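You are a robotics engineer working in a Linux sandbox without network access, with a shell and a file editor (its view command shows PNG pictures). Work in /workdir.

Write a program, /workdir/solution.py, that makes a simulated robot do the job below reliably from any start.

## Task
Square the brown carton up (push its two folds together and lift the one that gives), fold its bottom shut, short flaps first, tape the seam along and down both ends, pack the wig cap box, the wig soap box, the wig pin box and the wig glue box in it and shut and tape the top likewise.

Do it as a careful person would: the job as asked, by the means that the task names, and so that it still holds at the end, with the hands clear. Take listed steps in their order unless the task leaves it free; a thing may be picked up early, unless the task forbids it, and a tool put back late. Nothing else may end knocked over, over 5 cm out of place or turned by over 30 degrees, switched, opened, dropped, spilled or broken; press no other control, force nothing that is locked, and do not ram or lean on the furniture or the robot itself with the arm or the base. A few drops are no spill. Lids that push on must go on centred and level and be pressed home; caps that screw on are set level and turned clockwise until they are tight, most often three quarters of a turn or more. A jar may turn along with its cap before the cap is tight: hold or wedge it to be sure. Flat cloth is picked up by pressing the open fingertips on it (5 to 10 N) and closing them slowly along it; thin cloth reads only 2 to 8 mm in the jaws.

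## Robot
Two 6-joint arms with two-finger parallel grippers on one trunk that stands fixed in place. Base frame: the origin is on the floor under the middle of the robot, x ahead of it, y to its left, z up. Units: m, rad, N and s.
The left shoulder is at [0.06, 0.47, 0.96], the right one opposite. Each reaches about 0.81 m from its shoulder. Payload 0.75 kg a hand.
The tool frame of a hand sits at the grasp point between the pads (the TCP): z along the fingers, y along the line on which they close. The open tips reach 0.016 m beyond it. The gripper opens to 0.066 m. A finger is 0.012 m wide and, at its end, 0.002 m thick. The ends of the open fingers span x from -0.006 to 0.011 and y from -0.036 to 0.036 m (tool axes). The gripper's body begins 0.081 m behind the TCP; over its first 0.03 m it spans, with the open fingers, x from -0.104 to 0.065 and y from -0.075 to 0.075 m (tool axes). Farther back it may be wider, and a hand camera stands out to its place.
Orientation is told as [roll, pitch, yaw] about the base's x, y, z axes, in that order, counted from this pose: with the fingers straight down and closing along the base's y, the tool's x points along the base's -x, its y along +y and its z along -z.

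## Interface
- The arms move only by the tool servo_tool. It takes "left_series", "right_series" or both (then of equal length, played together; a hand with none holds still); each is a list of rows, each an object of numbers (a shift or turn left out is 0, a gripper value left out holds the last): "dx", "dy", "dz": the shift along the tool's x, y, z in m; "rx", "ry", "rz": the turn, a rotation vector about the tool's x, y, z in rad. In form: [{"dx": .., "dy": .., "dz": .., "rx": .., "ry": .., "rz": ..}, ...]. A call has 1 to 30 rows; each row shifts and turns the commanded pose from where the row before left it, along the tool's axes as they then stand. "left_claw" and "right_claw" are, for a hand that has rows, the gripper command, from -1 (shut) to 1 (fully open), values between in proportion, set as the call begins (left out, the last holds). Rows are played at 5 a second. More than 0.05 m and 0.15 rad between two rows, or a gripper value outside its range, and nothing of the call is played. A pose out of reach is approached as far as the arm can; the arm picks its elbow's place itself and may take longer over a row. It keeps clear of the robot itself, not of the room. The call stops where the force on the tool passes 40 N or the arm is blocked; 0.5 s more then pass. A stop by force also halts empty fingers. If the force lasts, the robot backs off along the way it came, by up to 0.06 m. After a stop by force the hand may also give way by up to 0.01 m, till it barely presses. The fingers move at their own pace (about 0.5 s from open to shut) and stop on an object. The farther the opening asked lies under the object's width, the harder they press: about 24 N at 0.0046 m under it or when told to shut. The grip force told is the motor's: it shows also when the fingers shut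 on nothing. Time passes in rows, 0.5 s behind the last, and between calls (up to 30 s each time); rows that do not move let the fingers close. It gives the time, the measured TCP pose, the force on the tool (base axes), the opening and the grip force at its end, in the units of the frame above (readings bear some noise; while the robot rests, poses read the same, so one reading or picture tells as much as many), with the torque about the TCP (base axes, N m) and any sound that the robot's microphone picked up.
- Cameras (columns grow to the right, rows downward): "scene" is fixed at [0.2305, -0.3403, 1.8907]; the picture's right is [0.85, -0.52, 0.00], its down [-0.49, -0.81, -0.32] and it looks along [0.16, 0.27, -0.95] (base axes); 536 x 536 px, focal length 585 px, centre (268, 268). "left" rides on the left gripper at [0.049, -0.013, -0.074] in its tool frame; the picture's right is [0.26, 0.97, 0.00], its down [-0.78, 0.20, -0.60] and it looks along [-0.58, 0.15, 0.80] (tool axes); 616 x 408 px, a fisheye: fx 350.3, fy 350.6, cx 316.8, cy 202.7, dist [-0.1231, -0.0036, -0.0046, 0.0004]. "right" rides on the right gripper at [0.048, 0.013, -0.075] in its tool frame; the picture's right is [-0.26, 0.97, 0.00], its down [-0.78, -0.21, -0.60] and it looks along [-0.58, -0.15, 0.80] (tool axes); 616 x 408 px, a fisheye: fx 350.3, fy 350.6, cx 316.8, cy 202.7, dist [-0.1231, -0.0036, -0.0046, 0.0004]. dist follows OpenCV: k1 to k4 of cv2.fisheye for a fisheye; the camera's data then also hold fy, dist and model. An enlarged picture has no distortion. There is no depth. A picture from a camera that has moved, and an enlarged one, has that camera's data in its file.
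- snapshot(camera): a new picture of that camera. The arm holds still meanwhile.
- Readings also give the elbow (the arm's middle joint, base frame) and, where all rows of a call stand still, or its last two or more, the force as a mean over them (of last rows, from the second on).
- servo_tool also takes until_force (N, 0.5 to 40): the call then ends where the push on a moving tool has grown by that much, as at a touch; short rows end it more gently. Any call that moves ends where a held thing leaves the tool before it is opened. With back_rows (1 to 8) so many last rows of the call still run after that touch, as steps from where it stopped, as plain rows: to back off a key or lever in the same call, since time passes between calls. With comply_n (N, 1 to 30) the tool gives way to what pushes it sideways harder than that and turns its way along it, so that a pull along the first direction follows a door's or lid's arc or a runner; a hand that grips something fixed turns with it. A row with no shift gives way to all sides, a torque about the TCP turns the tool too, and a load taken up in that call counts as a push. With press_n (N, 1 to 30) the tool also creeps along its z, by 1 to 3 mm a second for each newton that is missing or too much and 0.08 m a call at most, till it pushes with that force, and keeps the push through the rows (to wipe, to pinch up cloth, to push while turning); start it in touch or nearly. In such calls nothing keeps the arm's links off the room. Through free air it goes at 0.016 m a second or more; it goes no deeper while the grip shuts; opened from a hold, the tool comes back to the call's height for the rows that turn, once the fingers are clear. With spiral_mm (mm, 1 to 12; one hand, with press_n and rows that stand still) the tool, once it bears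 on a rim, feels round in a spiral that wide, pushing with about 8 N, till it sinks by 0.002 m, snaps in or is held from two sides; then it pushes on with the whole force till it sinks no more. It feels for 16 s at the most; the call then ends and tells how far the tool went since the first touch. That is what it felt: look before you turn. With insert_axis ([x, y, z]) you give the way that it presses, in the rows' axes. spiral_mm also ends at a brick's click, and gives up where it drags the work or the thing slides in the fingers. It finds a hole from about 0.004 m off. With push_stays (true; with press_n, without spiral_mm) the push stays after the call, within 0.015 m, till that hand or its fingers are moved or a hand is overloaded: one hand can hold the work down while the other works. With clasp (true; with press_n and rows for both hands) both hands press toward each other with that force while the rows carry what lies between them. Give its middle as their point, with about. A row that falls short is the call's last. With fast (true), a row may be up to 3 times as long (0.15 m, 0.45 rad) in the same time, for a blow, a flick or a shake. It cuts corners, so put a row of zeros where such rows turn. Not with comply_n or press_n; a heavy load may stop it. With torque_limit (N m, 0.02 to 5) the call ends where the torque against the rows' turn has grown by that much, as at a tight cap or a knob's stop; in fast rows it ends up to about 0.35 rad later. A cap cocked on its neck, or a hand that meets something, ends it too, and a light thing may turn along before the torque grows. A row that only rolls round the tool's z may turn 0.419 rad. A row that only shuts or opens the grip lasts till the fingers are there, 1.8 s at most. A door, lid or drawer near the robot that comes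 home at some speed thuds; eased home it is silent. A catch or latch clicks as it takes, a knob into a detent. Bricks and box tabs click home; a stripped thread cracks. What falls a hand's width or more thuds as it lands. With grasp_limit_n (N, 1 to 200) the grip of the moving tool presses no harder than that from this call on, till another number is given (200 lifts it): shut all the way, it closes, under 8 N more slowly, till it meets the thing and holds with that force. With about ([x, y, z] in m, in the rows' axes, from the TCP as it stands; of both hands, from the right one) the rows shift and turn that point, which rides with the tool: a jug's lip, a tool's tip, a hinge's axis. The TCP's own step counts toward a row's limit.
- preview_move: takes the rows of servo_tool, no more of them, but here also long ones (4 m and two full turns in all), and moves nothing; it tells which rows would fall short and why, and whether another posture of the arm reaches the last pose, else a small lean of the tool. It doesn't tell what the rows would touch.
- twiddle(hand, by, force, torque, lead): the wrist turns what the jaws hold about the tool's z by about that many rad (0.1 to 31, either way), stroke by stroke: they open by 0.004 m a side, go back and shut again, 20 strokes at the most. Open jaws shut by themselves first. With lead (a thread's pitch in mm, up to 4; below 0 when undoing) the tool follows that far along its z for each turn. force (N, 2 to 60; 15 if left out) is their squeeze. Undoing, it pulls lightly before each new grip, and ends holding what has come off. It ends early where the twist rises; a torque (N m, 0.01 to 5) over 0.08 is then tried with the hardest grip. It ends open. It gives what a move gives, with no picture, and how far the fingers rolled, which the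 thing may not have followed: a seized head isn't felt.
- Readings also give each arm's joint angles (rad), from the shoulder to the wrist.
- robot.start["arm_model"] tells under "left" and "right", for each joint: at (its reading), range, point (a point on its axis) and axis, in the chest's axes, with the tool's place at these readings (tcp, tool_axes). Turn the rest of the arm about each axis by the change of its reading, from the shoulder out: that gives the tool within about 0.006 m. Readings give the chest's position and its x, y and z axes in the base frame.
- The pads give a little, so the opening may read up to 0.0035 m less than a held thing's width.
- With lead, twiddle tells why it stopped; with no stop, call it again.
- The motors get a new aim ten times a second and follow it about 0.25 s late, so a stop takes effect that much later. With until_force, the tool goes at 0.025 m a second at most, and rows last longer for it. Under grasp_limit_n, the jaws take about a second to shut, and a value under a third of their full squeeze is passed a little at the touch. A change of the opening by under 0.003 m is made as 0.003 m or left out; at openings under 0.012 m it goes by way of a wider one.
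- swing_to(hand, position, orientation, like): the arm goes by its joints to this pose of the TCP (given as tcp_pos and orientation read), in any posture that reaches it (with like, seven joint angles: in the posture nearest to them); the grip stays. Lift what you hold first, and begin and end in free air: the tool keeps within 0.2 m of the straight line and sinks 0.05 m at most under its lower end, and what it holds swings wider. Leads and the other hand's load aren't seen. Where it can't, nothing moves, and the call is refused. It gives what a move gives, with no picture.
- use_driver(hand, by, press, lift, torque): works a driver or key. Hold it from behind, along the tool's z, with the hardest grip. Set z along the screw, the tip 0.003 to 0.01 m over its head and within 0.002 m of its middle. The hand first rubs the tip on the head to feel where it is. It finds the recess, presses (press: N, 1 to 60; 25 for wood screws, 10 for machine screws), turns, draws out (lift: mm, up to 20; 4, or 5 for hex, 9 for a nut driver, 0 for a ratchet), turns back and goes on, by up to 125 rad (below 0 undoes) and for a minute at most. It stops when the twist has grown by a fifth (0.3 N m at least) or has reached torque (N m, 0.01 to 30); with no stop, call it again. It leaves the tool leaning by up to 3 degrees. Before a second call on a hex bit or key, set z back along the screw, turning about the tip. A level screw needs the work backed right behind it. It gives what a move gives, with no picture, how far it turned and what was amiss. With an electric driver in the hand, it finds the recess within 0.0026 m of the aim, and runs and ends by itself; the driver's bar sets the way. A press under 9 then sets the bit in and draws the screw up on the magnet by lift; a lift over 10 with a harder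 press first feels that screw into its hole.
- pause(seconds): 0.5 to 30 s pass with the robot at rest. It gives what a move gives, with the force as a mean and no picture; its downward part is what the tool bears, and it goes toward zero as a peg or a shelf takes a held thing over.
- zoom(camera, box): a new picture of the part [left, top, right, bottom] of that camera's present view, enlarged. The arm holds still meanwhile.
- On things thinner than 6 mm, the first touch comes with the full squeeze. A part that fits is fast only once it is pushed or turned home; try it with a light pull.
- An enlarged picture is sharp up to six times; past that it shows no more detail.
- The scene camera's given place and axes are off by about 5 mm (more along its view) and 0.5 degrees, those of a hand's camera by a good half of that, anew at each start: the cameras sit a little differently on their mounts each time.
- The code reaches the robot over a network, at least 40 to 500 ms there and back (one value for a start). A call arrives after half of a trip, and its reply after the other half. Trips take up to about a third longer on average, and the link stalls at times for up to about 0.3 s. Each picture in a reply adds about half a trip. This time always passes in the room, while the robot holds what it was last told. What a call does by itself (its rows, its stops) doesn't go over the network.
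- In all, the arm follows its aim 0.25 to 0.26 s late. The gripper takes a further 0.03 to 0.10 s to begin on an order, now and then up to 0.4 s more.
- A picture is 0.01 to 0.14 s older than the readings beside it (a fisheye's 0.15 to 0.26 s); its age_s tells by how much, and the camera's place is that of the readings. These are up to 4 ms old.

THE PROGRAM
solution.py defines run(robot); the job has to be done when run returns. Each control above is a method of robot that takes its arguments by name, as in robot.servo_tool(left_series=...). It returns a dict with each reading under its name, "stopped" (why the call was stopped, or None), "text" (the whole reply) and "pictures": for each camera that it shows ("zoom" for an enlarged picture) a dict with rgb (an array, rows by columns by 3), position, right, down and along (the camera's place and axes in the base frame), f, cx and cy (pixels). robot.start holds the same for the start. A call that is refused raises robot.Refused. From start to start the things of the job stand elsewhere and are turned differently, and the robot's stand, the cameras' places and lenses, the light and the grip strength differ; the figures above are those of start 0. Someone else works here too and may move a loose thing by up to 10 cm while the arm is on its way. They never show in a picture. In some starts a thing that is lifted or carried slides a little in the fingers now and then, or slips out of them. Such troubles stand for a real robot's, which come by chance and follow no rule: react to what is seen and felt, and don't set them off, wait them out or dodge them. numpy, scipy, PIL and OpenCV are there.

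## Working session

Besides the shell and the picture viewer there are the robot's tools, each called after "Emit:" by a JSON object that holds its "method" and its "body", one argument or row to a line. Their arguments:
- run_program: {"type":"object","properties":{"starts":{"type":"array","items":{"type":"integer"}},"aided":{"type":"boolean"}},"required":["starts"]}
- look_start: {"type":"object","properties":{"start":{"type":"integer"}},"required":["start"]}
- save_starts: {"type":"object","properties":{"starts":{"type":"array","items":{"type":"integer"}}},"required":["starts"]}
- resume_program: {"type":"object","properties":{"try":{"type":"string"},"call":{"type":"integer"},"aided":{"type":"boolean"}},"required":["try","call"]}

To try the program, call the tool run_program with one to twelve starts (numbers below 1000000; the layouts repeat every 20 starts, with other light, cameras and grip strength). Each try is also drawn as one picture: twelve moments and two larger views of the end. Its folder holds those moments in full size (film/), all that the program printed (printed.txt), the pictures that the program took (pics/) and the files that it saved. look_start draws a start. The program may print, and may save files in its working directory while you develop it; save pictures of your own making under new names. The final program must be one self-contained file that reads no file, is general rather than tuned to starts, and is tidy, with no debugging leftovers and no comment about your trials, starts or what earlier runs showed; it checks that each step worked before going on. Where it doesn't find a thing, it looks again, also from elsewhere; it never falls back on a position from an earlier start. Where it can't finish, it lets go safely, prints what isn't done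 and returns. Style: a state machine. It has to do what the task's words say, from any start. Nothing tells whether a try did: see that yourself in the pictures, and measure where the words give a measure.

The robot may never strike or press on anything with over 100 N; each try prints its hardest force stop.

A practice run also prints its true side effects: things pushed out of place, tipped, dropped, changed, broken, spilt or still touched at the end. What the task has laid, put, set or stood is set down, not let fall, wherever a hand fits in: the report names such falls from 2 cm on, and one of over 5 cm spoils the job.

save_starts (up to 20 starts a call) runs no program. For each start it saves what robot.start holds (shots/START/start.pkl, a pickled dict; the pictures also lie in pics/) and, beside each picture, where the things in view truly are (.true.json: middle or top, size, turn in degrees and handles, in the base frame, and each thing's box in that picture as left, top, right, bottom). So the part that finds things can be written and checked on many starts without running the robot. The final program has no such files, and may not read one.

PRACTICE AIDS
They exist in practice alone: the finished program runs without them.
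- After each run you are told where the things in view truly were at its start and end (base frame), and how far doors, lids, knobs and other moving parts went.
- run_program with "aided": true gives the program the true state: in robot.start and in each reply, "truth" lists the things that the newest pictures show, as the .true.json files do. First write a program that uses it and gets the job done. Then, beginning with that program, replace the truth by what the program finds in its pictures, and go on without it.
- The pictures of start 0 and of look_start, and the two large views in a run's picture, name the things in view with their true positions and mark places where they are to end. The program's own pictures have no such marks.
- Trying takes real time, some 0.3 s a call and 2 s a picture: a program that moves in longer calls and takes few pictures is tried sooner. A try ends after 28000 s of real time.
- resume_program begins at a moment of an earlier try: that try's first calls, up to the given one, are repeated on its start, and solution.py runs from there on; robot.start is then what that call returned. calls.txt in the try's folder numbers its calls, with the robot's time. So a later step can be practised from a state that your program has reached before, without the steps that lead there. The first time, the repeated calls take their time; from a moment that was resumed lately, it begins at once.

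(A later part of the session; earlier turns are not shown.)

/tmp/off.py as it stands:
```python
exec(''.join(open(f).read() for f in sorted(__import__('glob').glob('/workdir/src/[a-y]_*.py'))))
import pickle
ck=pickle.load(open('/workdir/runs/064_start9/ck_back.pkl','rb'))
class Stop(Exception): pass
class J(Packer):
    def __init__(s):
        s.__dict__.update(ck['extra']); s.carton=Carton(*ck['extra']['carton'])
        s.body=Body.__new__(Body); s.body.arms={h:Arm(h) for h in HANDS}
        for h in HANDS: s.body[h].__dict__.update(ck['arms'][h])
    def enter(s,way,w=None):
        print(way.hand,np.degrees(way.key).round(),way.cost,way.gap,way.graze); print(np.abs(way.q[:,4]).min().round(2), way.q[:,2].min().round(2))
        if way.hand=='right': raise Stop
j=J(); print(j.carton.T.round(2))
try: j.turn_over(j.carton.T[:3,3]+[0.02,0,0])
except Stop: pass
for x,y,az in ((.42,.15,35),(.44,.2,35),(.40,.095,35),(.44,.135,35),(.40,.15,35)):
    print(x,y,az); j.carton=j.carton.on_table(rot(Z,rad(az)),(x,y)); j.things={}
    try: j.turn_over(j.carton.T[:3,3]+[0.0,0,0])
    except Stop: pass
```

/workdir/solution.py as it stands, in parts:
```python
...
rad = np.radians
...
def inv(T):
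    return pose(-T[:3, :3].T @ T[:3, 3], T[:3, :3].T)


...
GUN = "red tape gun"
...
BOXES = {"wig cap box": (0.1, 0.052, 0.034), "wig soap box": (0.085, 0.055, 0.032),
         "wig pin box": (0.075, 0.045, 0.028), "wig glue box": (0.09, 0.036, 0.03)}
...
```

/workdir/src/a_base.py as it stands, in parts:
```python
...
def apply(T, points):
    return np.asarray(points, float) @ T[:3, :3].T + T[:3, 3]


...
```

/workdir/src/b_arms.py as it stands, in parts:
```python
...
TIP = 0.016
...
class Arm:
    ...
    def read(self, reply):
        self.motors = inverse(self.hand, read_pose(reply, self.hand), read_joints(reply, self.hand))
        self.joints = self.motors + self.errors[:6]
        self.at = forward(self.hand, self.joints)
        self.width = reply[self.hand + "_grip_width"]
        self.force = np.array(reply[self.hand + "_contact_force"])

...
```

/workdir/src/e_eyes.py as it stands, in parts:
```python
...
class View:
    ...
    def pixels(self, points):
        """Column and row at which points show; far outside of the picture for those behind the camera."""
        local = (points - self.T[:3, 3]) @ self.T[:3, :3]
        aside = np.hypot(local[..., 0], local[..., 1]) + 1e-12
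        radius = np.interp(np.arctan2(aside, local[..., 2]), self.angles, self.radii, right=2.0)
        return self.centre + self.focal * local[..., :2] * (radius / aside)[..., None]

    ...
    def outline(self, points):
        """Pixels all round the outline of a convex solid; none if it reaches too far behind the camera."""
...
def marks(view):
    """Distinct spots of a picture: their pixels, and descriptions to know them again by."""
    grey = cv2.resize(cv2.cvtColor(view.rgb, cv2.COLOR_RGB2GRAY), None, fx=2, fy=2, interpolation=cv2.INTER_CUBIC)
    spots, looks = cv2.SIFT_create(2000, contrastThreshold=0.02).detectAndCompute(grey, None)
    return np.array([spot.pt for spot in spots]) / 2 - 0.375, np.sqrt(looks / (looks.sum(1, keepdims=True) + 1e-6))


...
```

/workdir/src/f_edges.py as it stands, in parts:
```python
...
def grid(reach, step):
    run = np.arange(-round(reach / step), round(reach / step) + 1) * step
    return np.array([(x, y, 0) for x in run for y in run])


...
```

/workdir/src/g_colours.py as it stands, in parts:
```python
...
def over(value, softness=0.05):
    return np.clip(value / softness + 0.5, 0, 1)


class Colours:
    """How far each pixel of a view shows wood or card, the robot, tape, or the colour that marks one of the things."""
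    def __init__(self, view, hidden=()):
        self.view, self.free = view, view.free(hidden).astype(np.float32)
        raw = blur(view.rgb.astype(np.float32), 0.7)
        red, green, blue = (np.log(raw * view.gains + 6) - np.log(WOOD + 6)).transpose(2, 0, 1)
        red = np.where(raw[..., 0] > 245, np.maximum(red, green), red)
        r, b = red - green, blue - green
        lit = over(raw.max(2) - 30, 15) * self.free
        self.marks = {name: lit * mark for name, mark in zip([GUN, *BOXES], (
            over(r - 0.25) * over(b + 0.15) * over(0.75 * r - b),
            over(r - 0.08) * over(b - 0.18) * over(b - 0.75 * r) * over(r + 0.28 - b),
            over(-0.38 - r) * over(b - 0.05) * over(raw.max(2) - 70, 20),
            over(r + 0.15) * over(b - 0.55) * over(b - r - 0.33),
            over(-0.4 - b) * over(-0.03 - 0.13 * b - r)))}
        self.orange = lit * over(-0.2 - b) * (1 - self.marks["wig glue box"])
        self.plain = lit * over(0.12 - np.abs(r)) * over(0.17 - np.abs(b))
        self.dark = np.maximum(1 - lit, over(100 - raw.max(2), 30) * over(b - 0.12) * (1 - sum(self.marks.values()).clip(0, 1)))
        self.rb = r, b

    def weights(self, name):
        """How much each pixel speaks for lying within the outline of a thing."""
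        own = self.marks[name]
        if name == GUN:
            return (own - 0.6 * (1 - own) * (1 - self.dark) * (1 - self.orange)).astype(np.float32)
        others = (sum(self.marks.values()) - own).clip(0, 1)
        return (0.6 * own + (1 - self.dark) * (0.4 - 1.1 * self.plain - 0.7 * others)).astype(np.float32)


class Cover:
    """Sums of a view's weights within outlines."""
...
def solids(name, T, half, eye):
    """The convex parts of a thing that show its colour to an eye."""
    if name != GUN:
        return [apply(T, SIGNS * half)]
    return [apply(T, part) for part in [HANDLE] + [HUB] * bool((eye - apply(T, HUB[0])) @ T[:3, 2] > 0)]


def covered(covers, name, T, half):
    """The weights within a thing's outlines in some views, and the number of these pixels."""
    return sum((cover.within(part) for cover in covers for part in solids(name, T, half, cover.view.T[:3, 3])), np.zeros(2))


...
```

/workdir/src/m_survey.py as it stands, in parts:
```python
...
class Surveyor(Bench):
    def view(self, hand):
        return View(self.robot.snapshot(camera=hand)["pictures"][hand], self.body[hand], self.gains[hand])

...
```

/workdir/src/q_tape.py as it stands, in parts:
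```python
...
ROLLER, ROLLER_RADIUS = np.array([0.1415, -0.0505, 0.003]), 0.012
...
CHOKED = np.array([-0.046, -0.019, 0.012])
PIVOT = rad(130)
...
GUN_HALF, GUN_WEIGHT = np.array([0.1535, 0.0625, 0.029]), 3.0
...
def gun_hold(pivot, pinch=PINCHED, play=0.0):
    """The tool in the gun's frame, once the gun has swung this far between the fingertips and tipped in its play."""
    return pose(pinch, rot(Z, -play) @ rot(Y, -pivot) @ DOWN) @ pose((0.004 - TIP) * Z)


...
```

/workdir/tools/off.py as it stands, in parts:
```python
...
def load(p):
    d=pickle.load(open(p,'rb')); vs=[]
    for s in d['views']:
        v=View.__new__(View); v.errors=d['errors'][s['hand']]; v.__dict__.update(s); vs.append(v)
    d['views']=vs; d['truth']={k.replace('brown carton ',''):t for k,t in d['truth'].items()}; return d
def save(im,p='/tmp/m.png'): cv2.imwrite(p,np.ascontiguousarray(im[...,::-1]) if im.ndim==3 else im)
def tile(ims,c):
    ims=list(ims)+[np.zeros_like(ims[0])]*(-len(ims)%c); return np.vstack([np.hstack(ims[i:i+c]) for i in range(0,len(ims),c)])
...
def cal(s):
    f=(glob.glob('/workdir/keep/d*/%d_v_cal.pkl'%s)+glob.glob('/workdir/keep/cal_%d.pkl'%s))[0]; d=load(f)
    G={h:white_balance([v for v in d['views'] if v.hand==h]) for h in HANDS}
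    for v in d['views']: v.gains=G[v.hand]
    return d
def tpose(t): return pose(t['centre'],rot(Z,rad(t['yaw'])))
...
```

```bash
cd /workdir; cat exp/dev.py; echo ------; cat exp/dev2.py; echo ------; cat exp/w6.py; echo -----; cat tools/mk.py tools/lg.sh tools/off.py; echo ----; cat /tmp/g1.py /tmp/v.py
```

```text
# ---- DEV
import pickle, time, base64, zlib
np.set_printoptions(precision=4, suppress=True, linewidth=200)
LOG = open('log.txt', 'w')
BODY = []
def log(*a):
    print(*a, file=LOG); LOG.flush()
KNOWN = ('time', 'tcp_pos', 'orientation', 'contact_force', 'mean force', 'wrist_torque', 'grip_width', 'grip_force', 'joint angles', '_elbow', "z of", 'chest position', 'chest axes', 'taken', 'stops so far')
class Spy:
    def __init__(self, robot, n=0):
        self.r = robot; self.start = robot.start; self.n = n; self.Refused = robot.Refused
        self.truth = {}; self.hist = []; self.t = 0; self.see(robot.start); self.shots = []
    def see(self, r):
        self.t = r.get('time', self.t)
        self.fresh = {t['name'].replace('brown carton ', ''): t for t in r.get('truth', [])}
        self.truth.update(self.fresh)
    def __getattr__(self, k):
        f = getattr(self.r, k)
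        def g(**kw):
            r = f(**kw); self.n += 1; self.see(r)
            extra = [l for l in r['text'].split('\n') if not l.split(':')[0].endswith(KNOWN) and 'of its own' not in l]
            if extra: log('  .. call', self.n, k, extra)
            arms = {h: dict(BODY[0][h].__dict__) for h in HANDS} if BODY else None
            with open('hist.pkl', 'ab') as o: pickle.dump((self.n, k, {a: b for a, b in r.items() if a not in ('pictures',)}, arms), o)
            return r
        return g
def flaps(robot):
    return ' '.join('%s=%.4g' % (''.join(w[0] for w in k.split()), v['now']) for k, v in sorted(robot.fresh.items()) if 'now' in v and not (k in ('back wall', 'right wall') and 'left wall' in robot.fresh) and (abs(v['now']) > 0.6))
def thing(robot, k):
    t = robot.truth.get(k)
    return None if t is None else '%s%s y%s t%s' % ('' if k in robot.fresh else 'OLD', t.get('centre', t.get('top')), t.get('yaw'), t.get('tilt'))
def status(b, tag=''):
    r = b.robot
    I = lambda v: ','.join('%d' % round(x) for x in v)
    log('[%d t%.0f] %s' % (r.n, r.t, tag), ' '.join('%s %s m %s F %s w%.0f' % (h[0].upper(), I(b[h].at[:3, 3] * 1000), I(b[h].miss() * 1000), I(b[h].force), b[h].width * 1000) for h in HANDS if b[h].goal is not None), '|', flaps(r), thing(r, 'brown carton') or '')
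def shot(b, name, at=None, size=0.25, cam='scene'):
    from PIL import Image, ImageDraw
    r = b.robot
    if at is None:
        p = r.snapshot(camera=cam)['pictures'][cam]
    else:
        c = SCENE; d = np.array(at) - c['position']; z = d @ c['along']
        u, v = c['cx'] + c['f'] * (d @ c['right']) / z, c['cy'] + c['f'] * (d @ c['down']) / z; h = min(size * c['f'] / z, 267)
        u, v = np.clip(u, h, 536 - h), np.clip(v, h, 536 - h)
        p = r.zoom(camera='scene', box=[int(u - h), int(v - h), int(u + h), int(v + h)])['pictures']['zoom']
    Image.fromarray(p['rgb']).save('s%03d_%s.png' % (r.n, name))
    return p
def checkpoint(b, name, extra=None):
    pickle.dump(dict(n=b.robot.n, arms={h: b[h].__dict__ for h in HANDS}, scene={k: v for k, v in SCENE.items() if k != 'rgb'}, extra=extra, truth=b.robot.truth), open('ck_%s.pkl' % name, 'wb'))
    log('== checkpoint', name, b.robot.n)
def begin(robot):
    global SCENE
    if CK is None:
        b = Body(Spy(robot)); SCENE = robot.start['pictures']['scene']; BODY.append(b); return b, None
    ck = pickle.loads(zlib.decompress(base64.b64decode(CK)))
    b = Body.__new__(Body); b.robot = Spy(robot, ck['n']); b.arms = {h: Arm(h) for h in HANDS}
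    for h in HANDS: b[h].__dict__.update(ck['arms'][h])
    SCENE = ck['scene']; b.robot.truth = {**ck['truth'], **b.robot.truth}
    BODY.append(b)
    return b, ck['extra']
def gun_truth(robot, hint=None):
    t = robot.truth['red tape gun']; c = np.array(t['centre']); d = np.array(t['handles'][0]) - c
    if hint is None: return pose(c, rot(Z, rad(t['yaw'])))
    def f(v):
        R = rot(v) @ hint
        return np.r_[(R @ [-0.0935, -0.0175, 0] - d) / 0.001, (np.degrees(np.arccos(np.clip(R[2, 2], -1, 1))) - t['tilt']) / 0.5, (R[:, 1] - hint[:, 1]) * 3]
    return pose(c, rot(least_squares(f, np.zeros(3)).x) @ hint)
def gstat(b, tag, hand='left', quiet=False):
    t = b.robot.truth['red tape gun']; A = b[hand].at; d = unit(np.array(t['centre']) - t['handles'][0]); y = A[:3, 1]
    x = unit(d - y * (d @ y)); G = gun_truth(b.robot, np.column_stack([x, y, np.cross(x, y)])); T = inv(A) @ G
    gx, gy = T[:3, 0], T[:3, 1]
    if not quiet: status(b, tag)
    log('     gun%s tcp-in-gun %s pivot %.0f play %.1f twist %.1f roller %s foot %.3f grip %.0f' % ('' if 'red tape gun' in b.robot.fresh else ' OLD', (inv(T)[:3, 3] * 1000).round(), np.degrees(np.arctan2(gx[2], -gx[0])), np.degrees(np.arcsin(gx[1])), np.degrees(np.arcsin(T[1, 2])), (apply(G, [0.1415, -0.0505, 0.003]) * 1000).round(), t['foot_top_z'][0], b.reply[hand + '_grip_force']))
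    return G
HOLD = pose([-0.106, -0.0175, -0.006], np.column_stack([-Z, Y, X]))
def gun_at(p, beta, t, n=Z):
    c, s = np.cos(rad(beta)), np.sin(rad(beta)); x, y = -(c * t + s * n), c * n - s * t
    R = np.column_stack([x, y, np.cross(x, y)])
    return pose(p - R @ ROLLER, R) @ HOLD
LIKE = np.array([0, 0, 1.5, 0, 1.5, 0])
LAST = [None]
def carton_truth(robot, guess=None):
    F = robot.fresh; flaps = np.zeros(8); corner = None
    SIM = dict(lower='bottom', upper='top')
    for i, (w, e) in enumerate(FLAPS):
        t = robot.truth.get('%s %s flap' % (w, SIM[e]))
        if t: flaps[i] = rad(t['now'])
    for src in (robot.truth, F):
        for k in ('back wall', 'right wall', 'left wall'):
            if k in src: corner = rad(180 - src[k]['now'] if k == 'back wall' else src[k]['now'])
    guess = guess if guess is not None else LAST[0].T if LAST[0] is not None else pose([0.45, 0.1, 0.75], np.column_stack([Y, Z, X]))
    def make(v): return Carton(pose(guess[:3, 3] + v[:3], rot(v[3:]) @ guess[:3, :3]), corner, flaps)
    def f(v):
        c = make(v); r = [v * 1e-4]
        for k, (T, half) in c.panels().items():
            name = 'brown carton' if k == 'front' else k + ' wall' if isinstance(k, str) else '%s %s flap' % (k[0], SIM[k[1]])
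            if name in F:
                r.append(T[:3, 3] - F[name]['centre'])
                if 'pivot' in F[name] and not isinstance(k, str): r.append(T[:3, 3] - T[:3, 1] * FLAP / 2 - F[name]['pivot'])
        return np.concatenate(r)
    s = least_squares(f, np.zeros(6)); c = make(s.x); c.err = np.abs(s.fun).max(); LAST[0] = c
    return c
def cstat(b, tag='', quiet=False):
    c = carton_truth(b.robot); I = lambda v: ','.join('%d' % round(x) for x in v); R = c.T[:3, :3]
    if not quiet:
        r = b.robot; log('[%d t%.0f] %s' % (r.n, r.t, tag), ' '.join('%s %s m %s F %s w%.0f' % (h[0].upper(), I(b[h].at[:3, 3] * 1000), I(b[h].miss() * 1000), I(b[h].force), b[h].width * 1000) for h in HANDS if b[h].goal is not None))
    log('     carton %s ex az%.0f el%.0f ez %s corner %.1f bottom %s top %s (err %.0f n%d)' % (I(c.T[:3, 3] * 1000), np.degrees(np.arctan2(R[1, 0], R[0, 0])), np.degrees(np.arcsin(R[2, 0])), I(R[:, 2] * 100), np.degrees(c.corner), I(np.degrees(c.flaps[:4])), I(np.degrees(c.flaps[4:])), c.err * 1000, sum('flap' in k or 'wall' in k for k in b.robot.fresh)))
    return c
------
def statics(robot):
    out = {}
    for k, t in robot.truth.items():
        if k.startswith('wig') or 'tray' in k or k == 'red tape gun':
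            if abs(t['centre'][2] - 0.76) < 0.03: out[k.replace('packing', 'gun')] = (pose(t['centre'], rot(Z, rad(t['yaw']))), np.array(t['size']) / 2)
    return out
def dev(cls):
    class Dev(cls):
        def __init__(self, robot):
            b, extra = begin(robot)
            cls.__init__(self, b.robot) if CK is None else None
            self.robot, self.body = b.robot, b
            if isinstance(extra, dict):
                state = dict(extra); LAST[0] = Carton(state.pop('LAST'))
                if state.get('carton') is not None: state['carton'] = Carton(*state['carton'])
                self.__dict__.update(state)
            else:
                self.things, self.carton, self.loads = statics(b.robot), None, {hand: np.zeros((0, 4)) for hand in HANDS}
                if extra is not None: LAST[0] = Carton(extra[-1] if isinstance(extra, tuple) else extra)
        def note(self, *w): log('   ', *w)
        def check(self, tag): return cstat(self.body, tag)
        def true_carton(self, tag='', snap=True):
            if snap: self.robot.snapshot(camera='scene')
            if LAST[0] is not None and self.carton is not None:
                cands = [self.carton.T @ np.diag(d) for d in ([1., 1, 1, 1], [1., -1, -1, 1], [-1., -1, 1, 1], [-1., 1, -1, 1])]
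                fits = [carton_truth(self.robot, T) for T in cands]; LAST[0] = min(fits, key=lambda c: c.err)
            k = cstat(self.body, tag)
            if k.T[2, 2] < -0.7: k = k.flipped()
            if k.T[:3, 0] @ [0.6, 0.8, 0] < 0: k = Carton(k.T @ np.diag([-1., -1, 1, 1]), k.corner, k.flaps[[2, 3, 0, 1, 6, 7, 4, 5]])
            self.carton = k
            return k
        def save(self, name):
            state = {k: v for k, v in self.__dict__.items() if k not in ('robot', 'body')}
            if self.carton is not None: state['carton'] = (self.carton.T, self.carton.corner, self.carton.flaps)
            checkpoint(self.body, name, dict(state, LAST=LAST[0].T if LAST[0] is not None else pose()))
        def shot(self, name='s', size=0.25):
            shot(self.body, name, self.carton.T[:3, 3] + 0.04 * Z, size); self.robot.snapshot(camera='scene')
    return Dev
def gun_now(j, hand='left'):
    b = j.body; t = b.robot.truth['red tape gun']; A = b[hand].at; d = unit(np.array(t['centre']) - t['handles'][0]); y = A[:3, 1]
    x = unit(d - y * (d @ y)); return gun_truth(b.robot, np.column_stack([x, y, np.cross(x, y)]))
def gcheck(j, tag):
    b = j.body; G = gun_now(j); T = inv(b['left'].at) @ G; I = lambda v: ','.join('%d' % round(x) for x in v)
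    S = seam_frame(j.carton); L = inv(S) @ G
    log('[%d t%.0f] %s' % (b.robot.n, b.robot.t, tag), ' '.join('%s m %s F %s w%.1f' % (h[0].upper(), I(S[:3, :3].T @ b[h].miss() * 1000), I(S[:3, :3].T @ b[h].force), b[h].width * 1000) for h in HANDS),
        '| gun%s pinch %s pivot %.0f play %.1f roller %s lean %.0f axis %s' % ('' if 'red tape gun' in b.robot.fresh else ' OLD', I(apply(inv(T), [0, 0, TIP - 0.004]) * 1000), np.degrees(np.arctan2(T[2, 0], -T[0, 0])), np.degrees(np.arcsin(T[1, 0])),
        I(apply(L, ROLLER) * 1000), np.degrees(np.arctan2(-L[0, 0], -L[2, 0])), I(L[:3, 2] * 57.3)), 'own %.0f %.0f' % (np.degrees(np.arctan2(G[2, 1], -G[2, 0])), np.degrees(np.arcsin(G[2, 2]))), 'grip %.1f' % b.reply['left_grip_force'])
    return G
Taper.gcheck = gcheck
def measure_gun(j):
    j.robot.snapshot(camera='right')
    T = inv(j.body['left'].at) @ gun_now(j)
    j.carry(np.arctan2(T[2, 0], -T[0, 0]) % (2 * np.pi), apply(inv(T), [0, 0, TIP - 0.004])); log('   measured', np.degrees(j.pivot), j.pinch)
Taper.measure_gun = measure_gun
def tape_view(j):
    b = j.body; S = seam_frame(j.carton)
    b.move(0.15, left=j.gun_at(-0.02, 0.1, 0, HANGS))
    V = S @ tip_pose(np.array([0.2, 0.0, 0.03]), rot(Y, rad(35)) @ aim(-Z, -Y))
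    b.move(right=V, claws=dict(right=JAW)); shot(b, 'r', cam='right'); j.check('')
    shot(b, 's', S[:3, 3], 0.2)
def bcheck(j, name, tag):
    t = j.robot.truth[name]; I = lambda v: ','.join('%d' % round(x) for x in v); b = j.body
    k = cstat(b, tag); A = b['right'].at
    T = k.T if k.T[:3, 0] @ j.carton.T[:3, 0] > 0 else k.T @ np.diag([-1., -1, 1, 1])
    log('     %s%s in carton %s in tool %s yaw %s tilt %s foot %s' % (name, '' if name in j.robot.fresh else ' OLD', I(apply(inv(T), t['centre']) * 1000), I(apply(inv(A), t['centre']) * 1000), t['yaw'], t.get('tilt'), t.get('foot_top_z')))
Packer.bcheck = bcheck
def dump_views(j, name, views, **more):
    pickle.dump(dict(views=[dict(v.__dict__) for v in views], truth=dict(j.robot.truth), fresh=list(j.robot.fresh), errors={h: j.body[h].errors for h in HANDS},
                     joints={h: (j.body[h].joints, j.body[h].width) for h in HANDS}, **more), open('v_%s.pkl' % name, 'wb'))

def see(j, name, hands=HANDS, ck=True):
    views = j.carton_views(hands); belief = j.carton
    k = j.true_carton(name)
    dump_views(j, '%03d_%s' % (j.robot.n, name), views, carton=(k.T, k.corner, k.flaps), belief=(belief.T, belief.corner, belief.flaps), things=j.things)
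    if ck: j.save(name)
    return k
def survey(j):
    views, points = j.calibrate(); r = j.robot
    r.snapshot(camera='scene'); dump_views(j, 'cal', views, points=points)
    j.things = statics(r); j.things['leaflet'] = leaning_sheet(points); log(j.things.keys(), j.things['leaflet'])
    c = np.array(r.truth['left wall']['centre']) - [0, 0.035, 0]
    LAST[0] = j.carton = Carton(pose([c[0], c[1] - 0.075, 0.746], LYING), rad(2))
    return c
def flat_shift(j, c):
    edge = j.things['order tray'][0][1, 3] + 0.075
    return np.array([np.clip(c[0], 0.39, 0.43) - c[0], max(0, edge + 0.03 - (c[1] - 0.26)), 0])
------
def peek(j, name, hands, **more):
    j.robot.pause(seconds=0.5)
    views = [j.view(h) for h in hands]
    dump_views(j, '%03d_%s' % (j.robot.n, name), views, carton=(j.carton.T, j.carton.corner, j.carton.flaps), things=j.things, **more)
def measure_gun(j):
    b = j.body; S = seam_frame(j.carton); views = []
    j.enter(choose('left', [(0, 0, [j.gun_at(-0.03, 0.08, 0, FREE)])], j.shape('left'), j.fixed(), None, b['left'].joints))
    hub = apply(b['left'].at @ inv(gun_hold(j.pivot, j.pinch)), [0.02, 0, 0])
    for a in rad([35, 75]):
        j.watch('right', hub, [S[:3, :3] @ [r * np.cos(a), r * np.sin(a), z] for r, z in ((0.28, 0.1), (0.28, 0.04), (0.24, 0.15))])
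        j.robot.pause(seconds=0.5); views.append(j.view('right'))
    views.append(j.view('left'))
    G = gun_now(j); T = inv(b['left'].at) @ G
    dump_views(j, '%03d_held' % j.robot.n, views, G=G, tool=b['left'].at, hold=(j.pivot, j.pinch), carton=(j.carton.T, j.carton.corner, j.carton.flaps))
    j.carry(np.arctan2(T[2, 0], -T[0, 0]) % (2 * np.pi), apply(inv(T), [0, 0, TIP - 0.004])); log('   measured', np.degrees(j.pivot), j.pinch)
Taper.measure_gun = measure_gun
def gcheck2(j, tag):
    if tag == 'over': peek(j, 'gunover', ['left'])
    return gcheck(j, tag)
Taper.gcheck = gcheck2
def bcheck2(j, name, tag):
    if tag in ('above', 'lifted', 'out'): peek(j, name.split()[1] + '_' + tag, ['right'])
    return bcheck(j, name, tag)
Packer.bcheck = bcheck2
def thing_now(j, name):
    t = j.robot.truth[name]; j.things[name] = pose(t['centre'], rot(Z, rad(t['yaw']))), np.array(t['size']) / 2
    return j.things[name][0]
def tape_views(j, name):
    k = j.carton
    j.watch('left', k.T[:3, 3], [(0.12, 0.3, 0.22), (0.08, 0.3, 0.22)]); j.watch('right', k.T[:3, 3], [(-0.16, -0.25, 0.25), (-0.12, -0.28, 0.25)])
    j.true_carton(name); peek(j, name, HANDS)
def shut(j, tape, top):
    j.fold_short(*((146, 18) if top else ())); see(j, 'short%d' % top)
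    j.fold_long(); see(j, 'long%d' % top)
    j.watch('left', j.things[GUN][0][:3, 3], [(-0.05, 0, 0.33), (-0.1, 0, 0.33)]); peek(j, 'gun', ['left'])
    j.fetch_gun(thing_now(j, GUN)); j.true_carton('gun'); j.save('gun%d' % top)
    j.lay_tape(); j.save('taped%d' % top)
    j.true_carton('taped')
    j.return_gun(); j.true_carton('back'); tape_views(j, 'tape%d' % top); see(j, 'back%d' % top)
def whole(j):
    c = survey(j); see(j, 'flat')
    d = flat_shift(j, c)
    if np.abs(d).max() > 0.012: log('drag', d); j.drag_flat(d); see(j, 'dragged')
    j.square(); see(j, 'square')
    tape = j.free_place([0.39, 0.105], SEAM)
    j.turn_up(tape); see(j, 'legs')
    shut(j, tape, 0)
    j.turn_over(tape + [0.01, 0]); see(j, 'upright')
    j.shift_carton(j.free_place([0.39, 0.0], 0), 0); see(j, 'shifted')
    j.spread_flaps(); see(j, 'spread')
    for name in BOXES:
        j.watch('right', j.things[name][0][:3, 3], [(0, -0.08, 0.25), (-0.05, -0.05, 0.27)]); peek(j, name.split()[1], ['right'])
        thing_now(j, name); j.pack(name)
    see(j, 'packed')
    j.shift_carton(tape, SEAM + rad(6)); see(j, 'home')
    shut(j, tape, 1)
def run(robot):
    j = dev(Packer)(robot)
    try: whole(j)
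    except Exception as e:
        import traceback; log(traceback.format_exc()); print('FAILED', repr(e))
-----
# usage: mk.py EXPFILE [RUN CKNAME]
import sys,glob,base64,zlib,pickle
src=''.join(open(f).read() for f in sorted(glob.glob('src/[a-y]_*.py')))
ck='None'
if len(sys.argv)>2:
    run=glob.glob('runs/%s*'%sys.argv[2])[0]
    raw=open('%s/ck_%s.pkl'%(run,sys.argv[3]),'rb').read()
    ck=repr(base64.b64encode(zlib.compress(raw)).decode())
    print('resume',run,'call',pickle.loads(raw)['n'])
out=src+open('exp/dev.py').read()+open('exp/dev2.py').read()+'CK = %s\n'%ck+open(sys.argv[1]).read()
compile(out,'solution.py','exec')
open('solution.py','w').write(out)
#!/bin/bash
# short form of the last run's log
N=${N:-300} /workdir/tools/last.sh $1 | grep -v -E "^    travel|checkpoint" | sed -E 's/ F [-0-9,]+//g; s/ \(err.*//; s/ \[[-0-9. ]+\] \[[-0-9. ]+\]$//; s/ el-?0 ez 0,0,-?100//' | cut -c1-${W2:-180}
# offline access to the sources and to dumped views
import sys,glob,pickle,time
exec(''.join(open(f).read() for f in sorted(glob.glob('/workdir/src/[a-y]_*.py'))))
np.set_printoptions(precision=3,suppress=True,linewidth=200)
def load(p):
    d=pickle.load(open(p,'rb')); vs=[]
    for s in d['views']:
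        v=View.__new__(View); v.errors=d['errors'][s['hand']]; v.__dict__.update(s); vs.append(v)
    d['views']=vs; d['truth']={k.replace('brown carton ',''):t for k,t in d['truth'].items()}; return d
def save(im,p='/tmp/m.png'): cv2.imwrite(p,np.ascontiguousarray(im[...,::-1]) if im.ndim==3 else im)
def tile(ims,c):
    ims=list(ims)+[np.zeros_like(ims[0])]*(-len(ims)%c); return np.vstack([np.hstack(ims[i:i+c]) for i in range(0,len(ims),c)])
def draw(v,blocks,col=(0,255,0),im=None):
    im=v.rgb.copy() if im is None else im; p,s=rims(blocks,v.T[:3,3]); ok=in_sight(p,v.T[:3,3],blocks)
    for a in v.pixels(p[ok]): cv2.circle(im,tuple(int(x*8) for x in a),6,col,-1,cv2.LINE_AA,3)
    return im
def kdiff(a,b):
    return '%s az %.1f co %.1f fl %s'%(((a.T[:3,3]-b.T[:3,3])*1000).round(1),np.degrees(wrap(np.arctan2(a.T[1,0],a.T[0,0])-np.arctan2(b.T[1,0],b.T[0,0]))),np.degrees(a.corner-b.corner),np.degrees(a.flaps-b.flaps)[4:].round())
def cal(s):
    f=(glob.glob('/workdir/keep/d*/%d_v_cal.pkl'%s)+glob.glob('/workdir/keep/cal_%d.pkl'%s))[0]; d=load(f)
    G={h:white_balance([v for v in d['views'] if v.hand==h]) for h in HANDS}
    for v in d['views']: v.gains=G[v.hand]
    return d
def tpose(t): return pose(t['centre'],rot(Z,rad(t['yaw'])))
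def tdiff(a,b,period=360): return '%s %.1f'%(((a[:3,3]-b[:3,3])*1000).round(1),np.degrees(wrap(np.arctan2(a[1,0],a[0,0])-np.arctan2(b[1,0],b[0,0]),rad(period))))
----
exec(open('/workdir/tools/off.py').read())
ims=[]
for s in (0,2,5,14,9,3):
    d=cal(s); t0=time.time(); C=[Colours(v) for v in d['views']]; print('start',s,round(time.time()-t0,1))
    for name in [GUN,*BOXES]:
        half=GUN_HALF if name==GUN else np.array(BOXES[name])/2; t0=time.time()
        g=spot_thing(C,name,half,TRAY_FLOOR); t1=time.time(); T,q=fit_thing(C,name,half,g)
        tr=tpose(d['truth'][name]) if name in d['truth'] else pose(); per=360 if name==GUN else 180
        print('  %-13s spot %-26s fit %-26s q %.2f  %.1f %.1f s'%(name,tdiff(g,tr,per),tdiff(T,tr,per),q,t1-t0,time.time()-t1))
exec(open('/workdir/tools/off.py').read())
ims=[]
for f in sorted(glob.glob('/workdir/keep/views/*_[0-9][0-9][0-9]_*'),key=lambda f:f.split('v_')[-1]):
    d=load(f); t0=time.process_time()
    for v in d['views']: v.gains=np.ones(3,np.float32)
    E=[Edges(v) for v in d['views']]; t1=time.process_time()
    tr=Carton(*d['carton']); g=Carton(*d['belief'])
    k,q=fit_carton(E,g)
    l,s=outline_support(E,tr.blocks(),FINE)
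    print(f.split('v_')[-1],'%.1f %.1f'%(t1-t0,time.process_time()-t1),'q %.3f true %.3f'%(q,s[0]/l),kdiff(k,tr),'| guess',kdiff(g,tr))
    if any(n in f for n in sys.argv[1:]): ims+=[draw(v,k.blocks()) for v in d['views']]
if ims: save(tile(ims,2))
```

```bash
cd /workdir
cp /tmp/g1.py tools/g1.py; cp /tmp/v.py tools/v.py
sed -i 's/over(-0.4 - b) \* over(-0.03 - 0.13 \* b - r)))}/over(-0.25 - b) * over(-0.18 * b - r)))}/' src/g_colours.py
python3 tools/g1.py
```

```text
start 0 0.7
  red tape gun  spot [-5.  5.  0.] -3.0         fit [-0.5  1.5  0. ] 0.5       q 0.93  0.3 1.0 s
  wig cap box   spot [-7. -8.  0.] -11.0        fit [5.  2.5 0. ] -0.5         q 0.54  0.2 0.4 s
  wig soap box  spot [1. 4. 0.] 8.0             fit [6. 3. 0.] 0.5             q 0.68  0.2 0.6 s
  wig pin box   spot [9. 2. 0.] 6.0             fit [6.  4.5 0. ] 1.0          q 0.25  0.2 0.5 s
  wig glue box  spot [-13.  -2.   0.] -5.0      fit [5. 5. 0.] 0.5             q 0.58  0.2 0.6 s
start 2 0.7
  red tape gun  spot [-13.   8.   0.] 1.0       fit [-9.  6.  0.] 1.0          q 0.93  0.2 0.8 s
  wig cap box   spot [-26.  -4.   0.] -12.0     fit [-4.  2.  0.] 1.0          q 0.64  0.2 0.2 s
  wig soap box  spot [-10.  11.   0.] 6.0       fit [-5.  3.  0.] 0.0          q 0.80  0.2 0.5 s
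  wig pin box   spot [-1. 11.  0.] 25.0         fit [-4.  4.  0.] 1.0          q 0.45  0.2 0.5 s
  wig glue box  spot [-27.   5.   0.] -7.0      fit [-6.   4.5  0. ] -0.5      q 0.68  0.2 0.5 s
start 5 0.6
  red tape gun  spot [-2. 11.  0.] 1.0          fit [1.  2.5 0. ] 0.5          q 0.93  0.2 0.9 s
  wig cap box   spot [-6.  2.  0.] 5.0          fit [3.  0.5 0. ] 1.0          q 0.55  0.2 0.5 s
  wig soap box  spot [0. 1. 0.] 3.0             fit [4.  0.5 0. ] 0.0          q 0.78  0.2 0.5 s
  wig pin box   spot [10.  1.  0.] -18.0        fit [3.5 1.5 0. ] 1.0          q 0.34  0.2 0.6 s
  wig glue box  spot [-18.   0.   0.] 0.0       fit [2.5 1.5 0. ] -0.5         q 0.64  0.2 0.5 s
start 14 0.6
  red tape gun  spot [-6.  2.  0.] 9.0          fit [-2.   3.5  0. ] 1.0       q 0.81  0.2 1.0 s
  wig cap box   spot [ -6. -11.   0.] -1.0      fit [ 0.  -0.5  0. ] 0.5       q 0.49  0.2 0.5 s
  wig soap box  spot [-4.  0.  0.] -3.0         fit [1.5 0.5 0. ] 0.0          q 0.65  0.2 0.5 s
  wig pin box   spot [6. 4. 0.] 16.0            fit [1.5 1.  0. ] 1.0          q 0.22  0.2 0.6 s
  wig glue box  spot [-34.  -4.   0.] -6.0      fit [-21.    3.5   0. ] -28.0  q 0.13  0.2 0.5 s
start 9 0.6
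  red tape gun  spot [-1. -2.  0.] -6.0         fit [ 2.5 -0.5  0. ] 0.0       q 0.93  0.2 0.7 s
  wig cap box   spot [-2.  2.  0.] 7.0          fit [ 1.5 -1.   0. ] 0.0       q 0.54  0.2 0.3 s
  wig soap box  spot [ 0. -3.  0.] 5.0          fit [2.5 0.  0. ] -0.5         q 0.80  0.2 0.4 s
  wig pin box   spot [6. 0. 0.] -16.0           fit [2.5 0.5 0. ] 0.0          q 0.34  0.2 0.5 s
  wig glue box  spot [-17.  -2.   0.] 2.0       fit [ 2.  -0.5  0. ] -1.0      q 0.73  0.2 0.5 s
start 3 0.7
  red tape gun  spot [-10.  -9.   0.] 2.0       fit [-3.   1.5  0. ] 2.0       q 0.74  0.2 0.5 s
  wig cap box   spot [-18. -12.   0.] 2.0       fit [-5.5  0.   0. ] 0.0       q 0.54  0.2 0.5 s
  wig soap box  spot [-8. -5.  0.] 0.0          fit [-5.5 -1.5  0. ] 0.0       q 0.74  0.2 0.5 s
  wig pin box   spot [-2.  3.  0.] 19.0         fit [-6. -1.  0.] 0.5          q 0.42  0.2 0.7 s
  wig glue box  spot [-38. -10.   0.] -3.0      fit [-9.  -2.5  0. ] -1.0      q 0.28  0.2 0.7 s
```

```bash
cd /workdir; cat > /tmp/a.py <<'E'
exec(open('/workdir/tools/off.py').read())
ims=[]
for s in (14,3):
    d=cal(s); name='wig glue box'; half=np.array(BOXES[name])/2; tr=tpose(d['truth'][name])
    C=[Colours(v) for v in d['views']]
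    cs=sorted(C,key=lambda c:-covered([Cover(c,name)],name,tr,half)[1])[:3]
    for c in cs:
        u,v=c.view.pixels(tr[:3,3]).astype(int); u=np.clip(u,80,616-80); v=np.clip(v,60,408-60)
        sl=np.s_[v-60:v+60,u-80:u+80]
        w=c.weights(name)[sl]; m=np.dstack([np.clip(-w,0,1),np.clip(w,0,1),c.marks[name][sl]])
        ims+= [cv2.resize(np.vstack([c.view.rgb[sl],(m*255).astype(np.uint8)]),None,fx=1.4,fy=1.4)]
        r,b=c.rb; print(s,c.view.hand,c.view.gains, r[sl][60,80],b[sl][60,80],c.view.rgb[sl][60,80])
save(tile(ims,6))
E
python3 /tmp/a.py
```

```text
14 right [1.041 1.059 1.018] 0.0 -0.2246809 [255 239 140]
14 right [1.041 1.059 1.018] 0.0 0.006957054 [254 255 189]
14 right [1.041 1.059 1.018] 0.0 -0.08661938 [255 244 164]
3 right [1.152 1.133 1.065] 0.0 -0.110384464 [243 236 155]
3 right [1.152 1.133 1.065] 0.0 0.03375578 [251 255 199]
3 right [1.152 1.133 1.065] 0.0 -0.07825613 [253 255 178]
```

View /tmp/m.png

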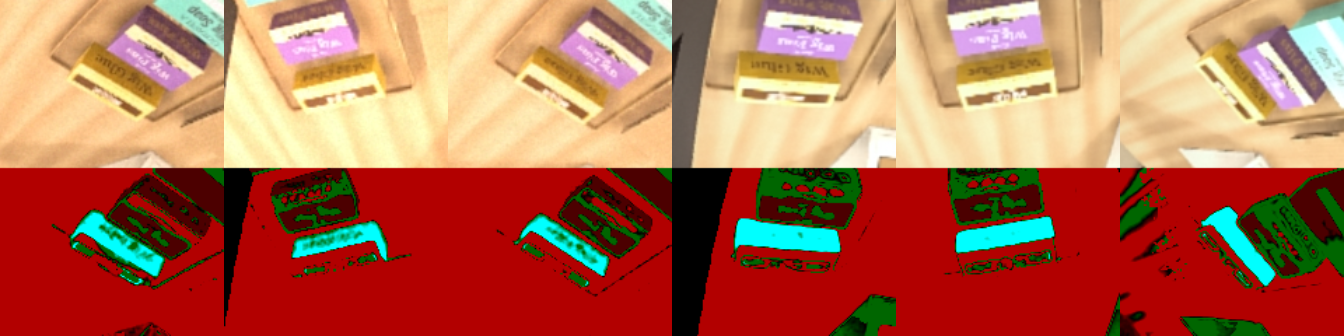

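```bash
cd /workdir; python3 - <<'E'
p='src/g_colours.py'; s=open(p).read()
s=s.replace("""        self.rb = r, b
""","""        self.glare = over(raw[..., 0] - 238, 12) * over(raw[..., 1] - 222, 12)
""")
s=s.replace("(0.6 * own + (1 - self.dark) * (0.4","(0.6 * own + (1 - self.dark) * (1 - self.glare * (1 - own)) * (0.4")
open(p,'w').write(s)
E
python3 tools/g1.py | grep -v gun | cut -c1-16,47-85 | paste - - - - - | tr -s ' '
```

```text
start 0 0.7	 wig cap box fit [5. 2.5 0. ] -0.5 q 0.47	 wig soap box fit [6. 3.5 0. ] 1.0 q 0.60	 wig pin box fit [6.5 4.5 0. ] 1.0 q 0.25	 wig glue box fit [5. 5. 0.] 0.5 q 0.58
start 2 0.8	 wig cap box fit [-4. 2. 0.] 1.0 q 0.63	 wig soap box fit [-5. 3. 0.] 0.0 q 0.79	 wig pin box fit [-4. 4. 0.] 1.5 q 0.46	 wig glue box fit [-6. 4.5 0. ] -0.5 q 0.68
start 5 0.7	 wig cap box fit [3. 0.5 0. ] 1.0 q 0.52	 wig soap box fit [4. 0.5 0. ] 0.0 q 0.75	 wig pin box fit [4. 1.5 0. ] 1.5 q 0.34	 wig glue box fit [2.5 1.5 0. ] -0.5 q 0.64
start 14 0.7	 wig cap box fit [ 0. -0.5 0. ] 0.5 q 0.32	 wig soap box fit [1.5 0.5 0. ] 0.0 q 0.57	 wig pin box fit [1.5 1. 0. ] 1.0 q 0.22	 wig glue box fit [-1. 1.5 0. ] -1.0 q 0.31
start 9 0.6	 wig cap box fit [ 1. -0.5 0. ] -0.5 q 0.47	 wig soap box fit [2.5 0. 0. ] -0.5 q 0.77	 wig pin box fit [2.5 0. 0. ] 0.5 q 0.39	 wig glue box fit [ 2. -0.5 0. ] -1.0 q 0.74
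start 3 0.6	 wig cap box fit [-5.5 0. 0. ] -0.5 q 0.39	 wig soap box fit [-5.5 -1.5 0. ] 0.0 q 0.71	 wig pin box fit [-6. -1. 0.] 0.5 q 0.42	 wig glue box fit [-7. -2. 0.] -1.0 q 0.40
```

```bash
cd /workdir; cat > /tmp/a.py <<'E'
exec(open('/workdir/tools/off.py').read())
ims=[]
for f in ('186','233'):
    d=load('/workdir/keep/d090/2_v_%s_held.pkl'%f); G=d['G']
    T=inv(d['tool'])@G; print(apply(inv(T),[0,0,TIP-0.004]),np.degrees(np.arctan2(T[2,0],-T[0,0])),np.degrees(np.arcsin(T[1,0])),np.degrees(np.arcsin(T[1,2])))
    for v in d['views']:
        im=v.rgb.copy()
        for part in solids(GUN,G,GUN_HALF,v.T[:3,3]):
            r=v.outline(part)
            if len(r): cv2.polylines(im,[(r*8).astype(np.int32)],True,(0,255,0),1,cv2.LINE_AA,3)
        cv2.circle(im,tuple(v.pixels(apply(G,ROLLER)).astype(int)),3,(0,0,255),-1)
        ims.append(im[:,68:548])
save(tile(ims,3))
E
python3 /tmp/a.py
```

```text
[-0.045 -0.022 -0.009] 129.0369993598982 -3.010586725724254 0.4678439353048037
[-0.065 -0.014 -0.   ] 148.94956509238497 -1.0118869059289062 1.2729687096554767
```

View /tmp/m.png

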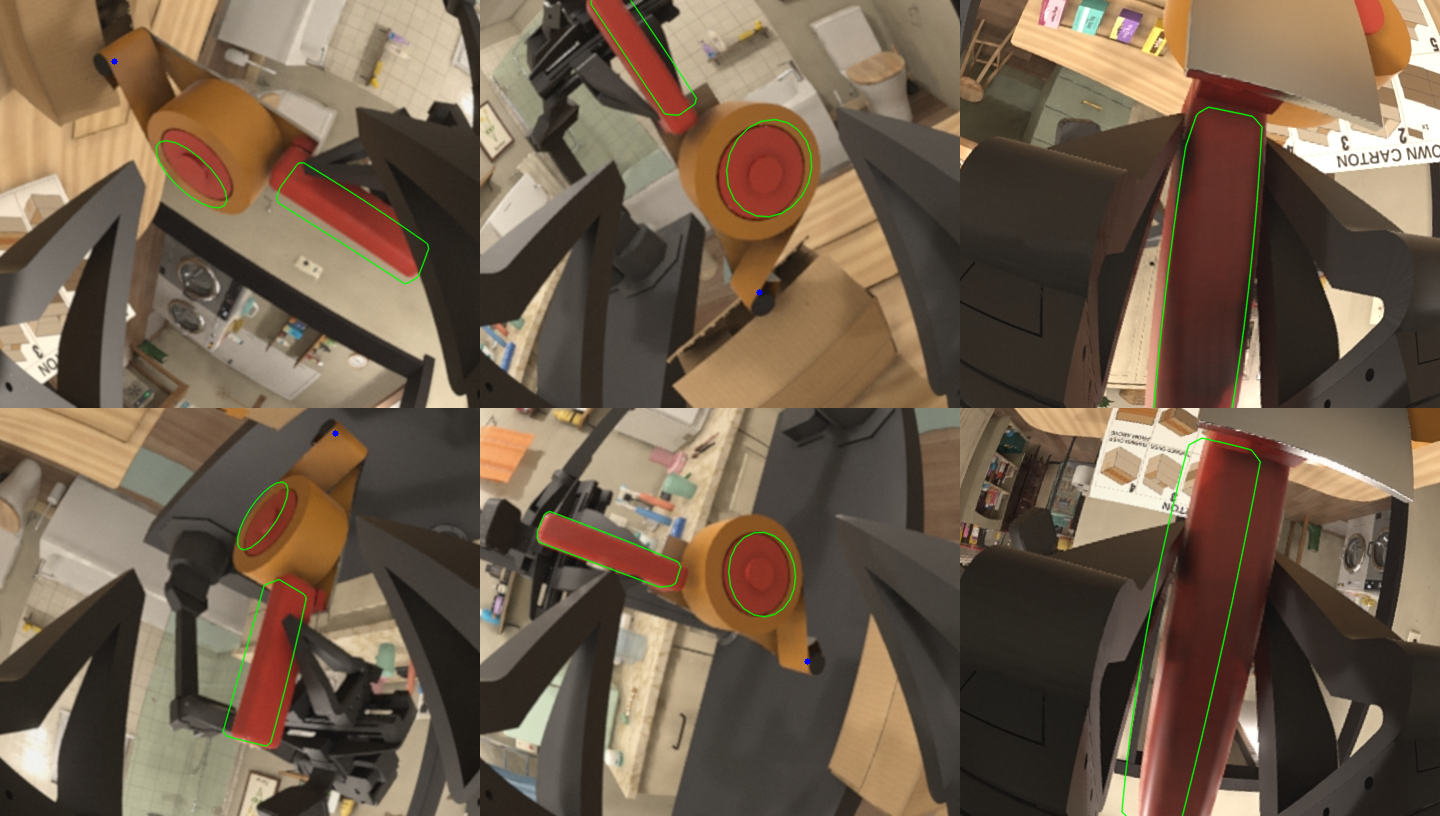

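```bash
cd /workdir; cat > /tmp/a.py <<'E'
exec(open('/workdir/tools/off.py').read())
def fit_hold(colours, tool, pivot, pinch):
    covers = [Cover(picture, GUN) for picture in colours]
    def gun(values):
        return tool @ inv(gun_hold(values[3], values[:3], values[4]))
    def score(values):
        G = gun(values)
        return sum(covered([cover], GUN, G, GUN_HALF)[0] * np.linalg.norm(cover.view.T[:3, 3] - apply(G, pinch)) ** 2 for cover in covers)
    def about_hub(values):
        centre = apply(inv(gun_hold(pivot,pinch)), [0.0,0,0])
        return values
    start = np.r_[pinch, pivot, 0]
    tries = sorted((start + [x, 0, z, turn, 0] for x, z, _ in grid(0.024, 0.012) for turn in rad(np.arange(-24, 25, 8))), key=score)
    from scipy.optimize import minimize
    steps=np.r_[0.004, 0.002, 0.004, rad(3), rad(2)]
    fits=[minimize(lambda v:-score(v*steps), t/steps, method='Nelder-Mead', options=dict(initial_simplex=t/steps+np.r_[np.zeros((1,5)),np.eye(5)],xatol=0.05,fatol=1e9)) for t in tries[-3:]]
    values=min(fits,key=lambda f:f.fun).x*steps
    w,n=covered(covers,GUN,gun(values),GUN_HALF)
    return values,gun(values),w/(n+300)
ims=[]
for f in ('186','233'):
    d=load('/workdir/keep/d090/2_v_%s_held.pkl'%f); G=d['G']; C=[Colours(v) for v in d['views']]
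    for sub in ([0],[1],[2],[0,1],[0,2],[1,2],[0,1,2]):
        t0=time.time(); v,F,q=fit_hold([C[i] for i in sub],d['tool'],PIVOT,CHOKED)
        print(f,sub,(v[:3]*1000).round(1),np.degrees(v[3:]).round(1),'q %.2f'%q,'roller-true',((apply(F,ROLLER)-apply(G,ROLLER))*1000).round(1),round(time.time()-t0,1))
    for v in d['views']:
        im=v.rgb.copy()
        for part in solids(GUN,F,GUN_HALF,v.T[:3,3]):
            r=v.outline(part)
            if len(r): cv2.polylines(im,[(r*8).astype(np.int32)],True,(0,255,0),1,cv2.LINE_AA,3)
        for z in (-0.027,0.024): cv2.circle(im,tuple(v.pixels(apply(F,ROLLER+z*Z)).astype(int)),2,(0,255,255),-1)
        ims.append(im[:,68:548])
save(tile(ims,3))
E
python3 /tmp/a.py
```

```text
186 [0] [ -42.  -176.5  103.7] [113.2 -12.1] q 0.90 roller-true [ 78.8 107.6 -42. ] 0.4
186 [1] [-44.8 -34.5  73.9] [103.7  -8.1] q 0.95 roller-true [ -2.5  -3.7 -10.5] 0.3
186 [2] [-112.7  -26.1  -43.1] [99.7  0.3] q 0.96 roller-true [  90.4 -124.1  -14.6] 0.2
186 [0, 1] [-47.7 -18.8  -1.6] [130.8  -3.1] q 0.94 roller-true [-10.1   9.5  -2.7] 0.3
186 [0, 2] [-57.2 -21.6  -1.3] [132.4   1. ] q 0.70 roller-true [  0.9  23.  -14.7] 0.2
186 [1, 2] [-48.9 -19.6   4.9] [126.6  -4. ] q 0.77 roller-true [-8.2  2.1 -3.2] 0.3
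186 [0, 1, 2] [-52.2 -19.3  -1.1] [131.6  -2.2] q 0.78 roller-true [-8.9 13.9 -7.8] 0.4
233 [0] [ -94.6 -185.9  130.8] [133.7 -15.7] q 0.87 roller-true [-59.6 105.8 -82.5] 0.3
233 [1] [-50.3 -38.5 143.2] [114.5  -4.9] q 0.92 roller-true [-12.6  11.6 -30.2] 0.3
233 [2] [-112.3  -21.8  -30.4] [102.5   0.5] q 0.97 roller-true [204.   14.4  51.5] 0.2
233 [0, 1] [-66.1 -15.3   9.2] [150.1  -0.7] q 0.93 roller-true [-14.5   2.7  -1.1] 0.3
233 [0, 2] [-65.6 -18.7  10.5] [149.3  -1.4] q 0.86 roller-true [-12.8   3.3  -0.3] 0.2
233 [1, 2] [-67.4 -16.9  15. ] [148.1  -1.3] q 0.77 roller-true [-13.1   1.8  -2.3] 0.2
233 [0, 1, 2] [-66.1 -16.3   9.9] [149.5  -1.2] q 0.82 roller-true [-13.1   1.8  -0.8] 0.3
```

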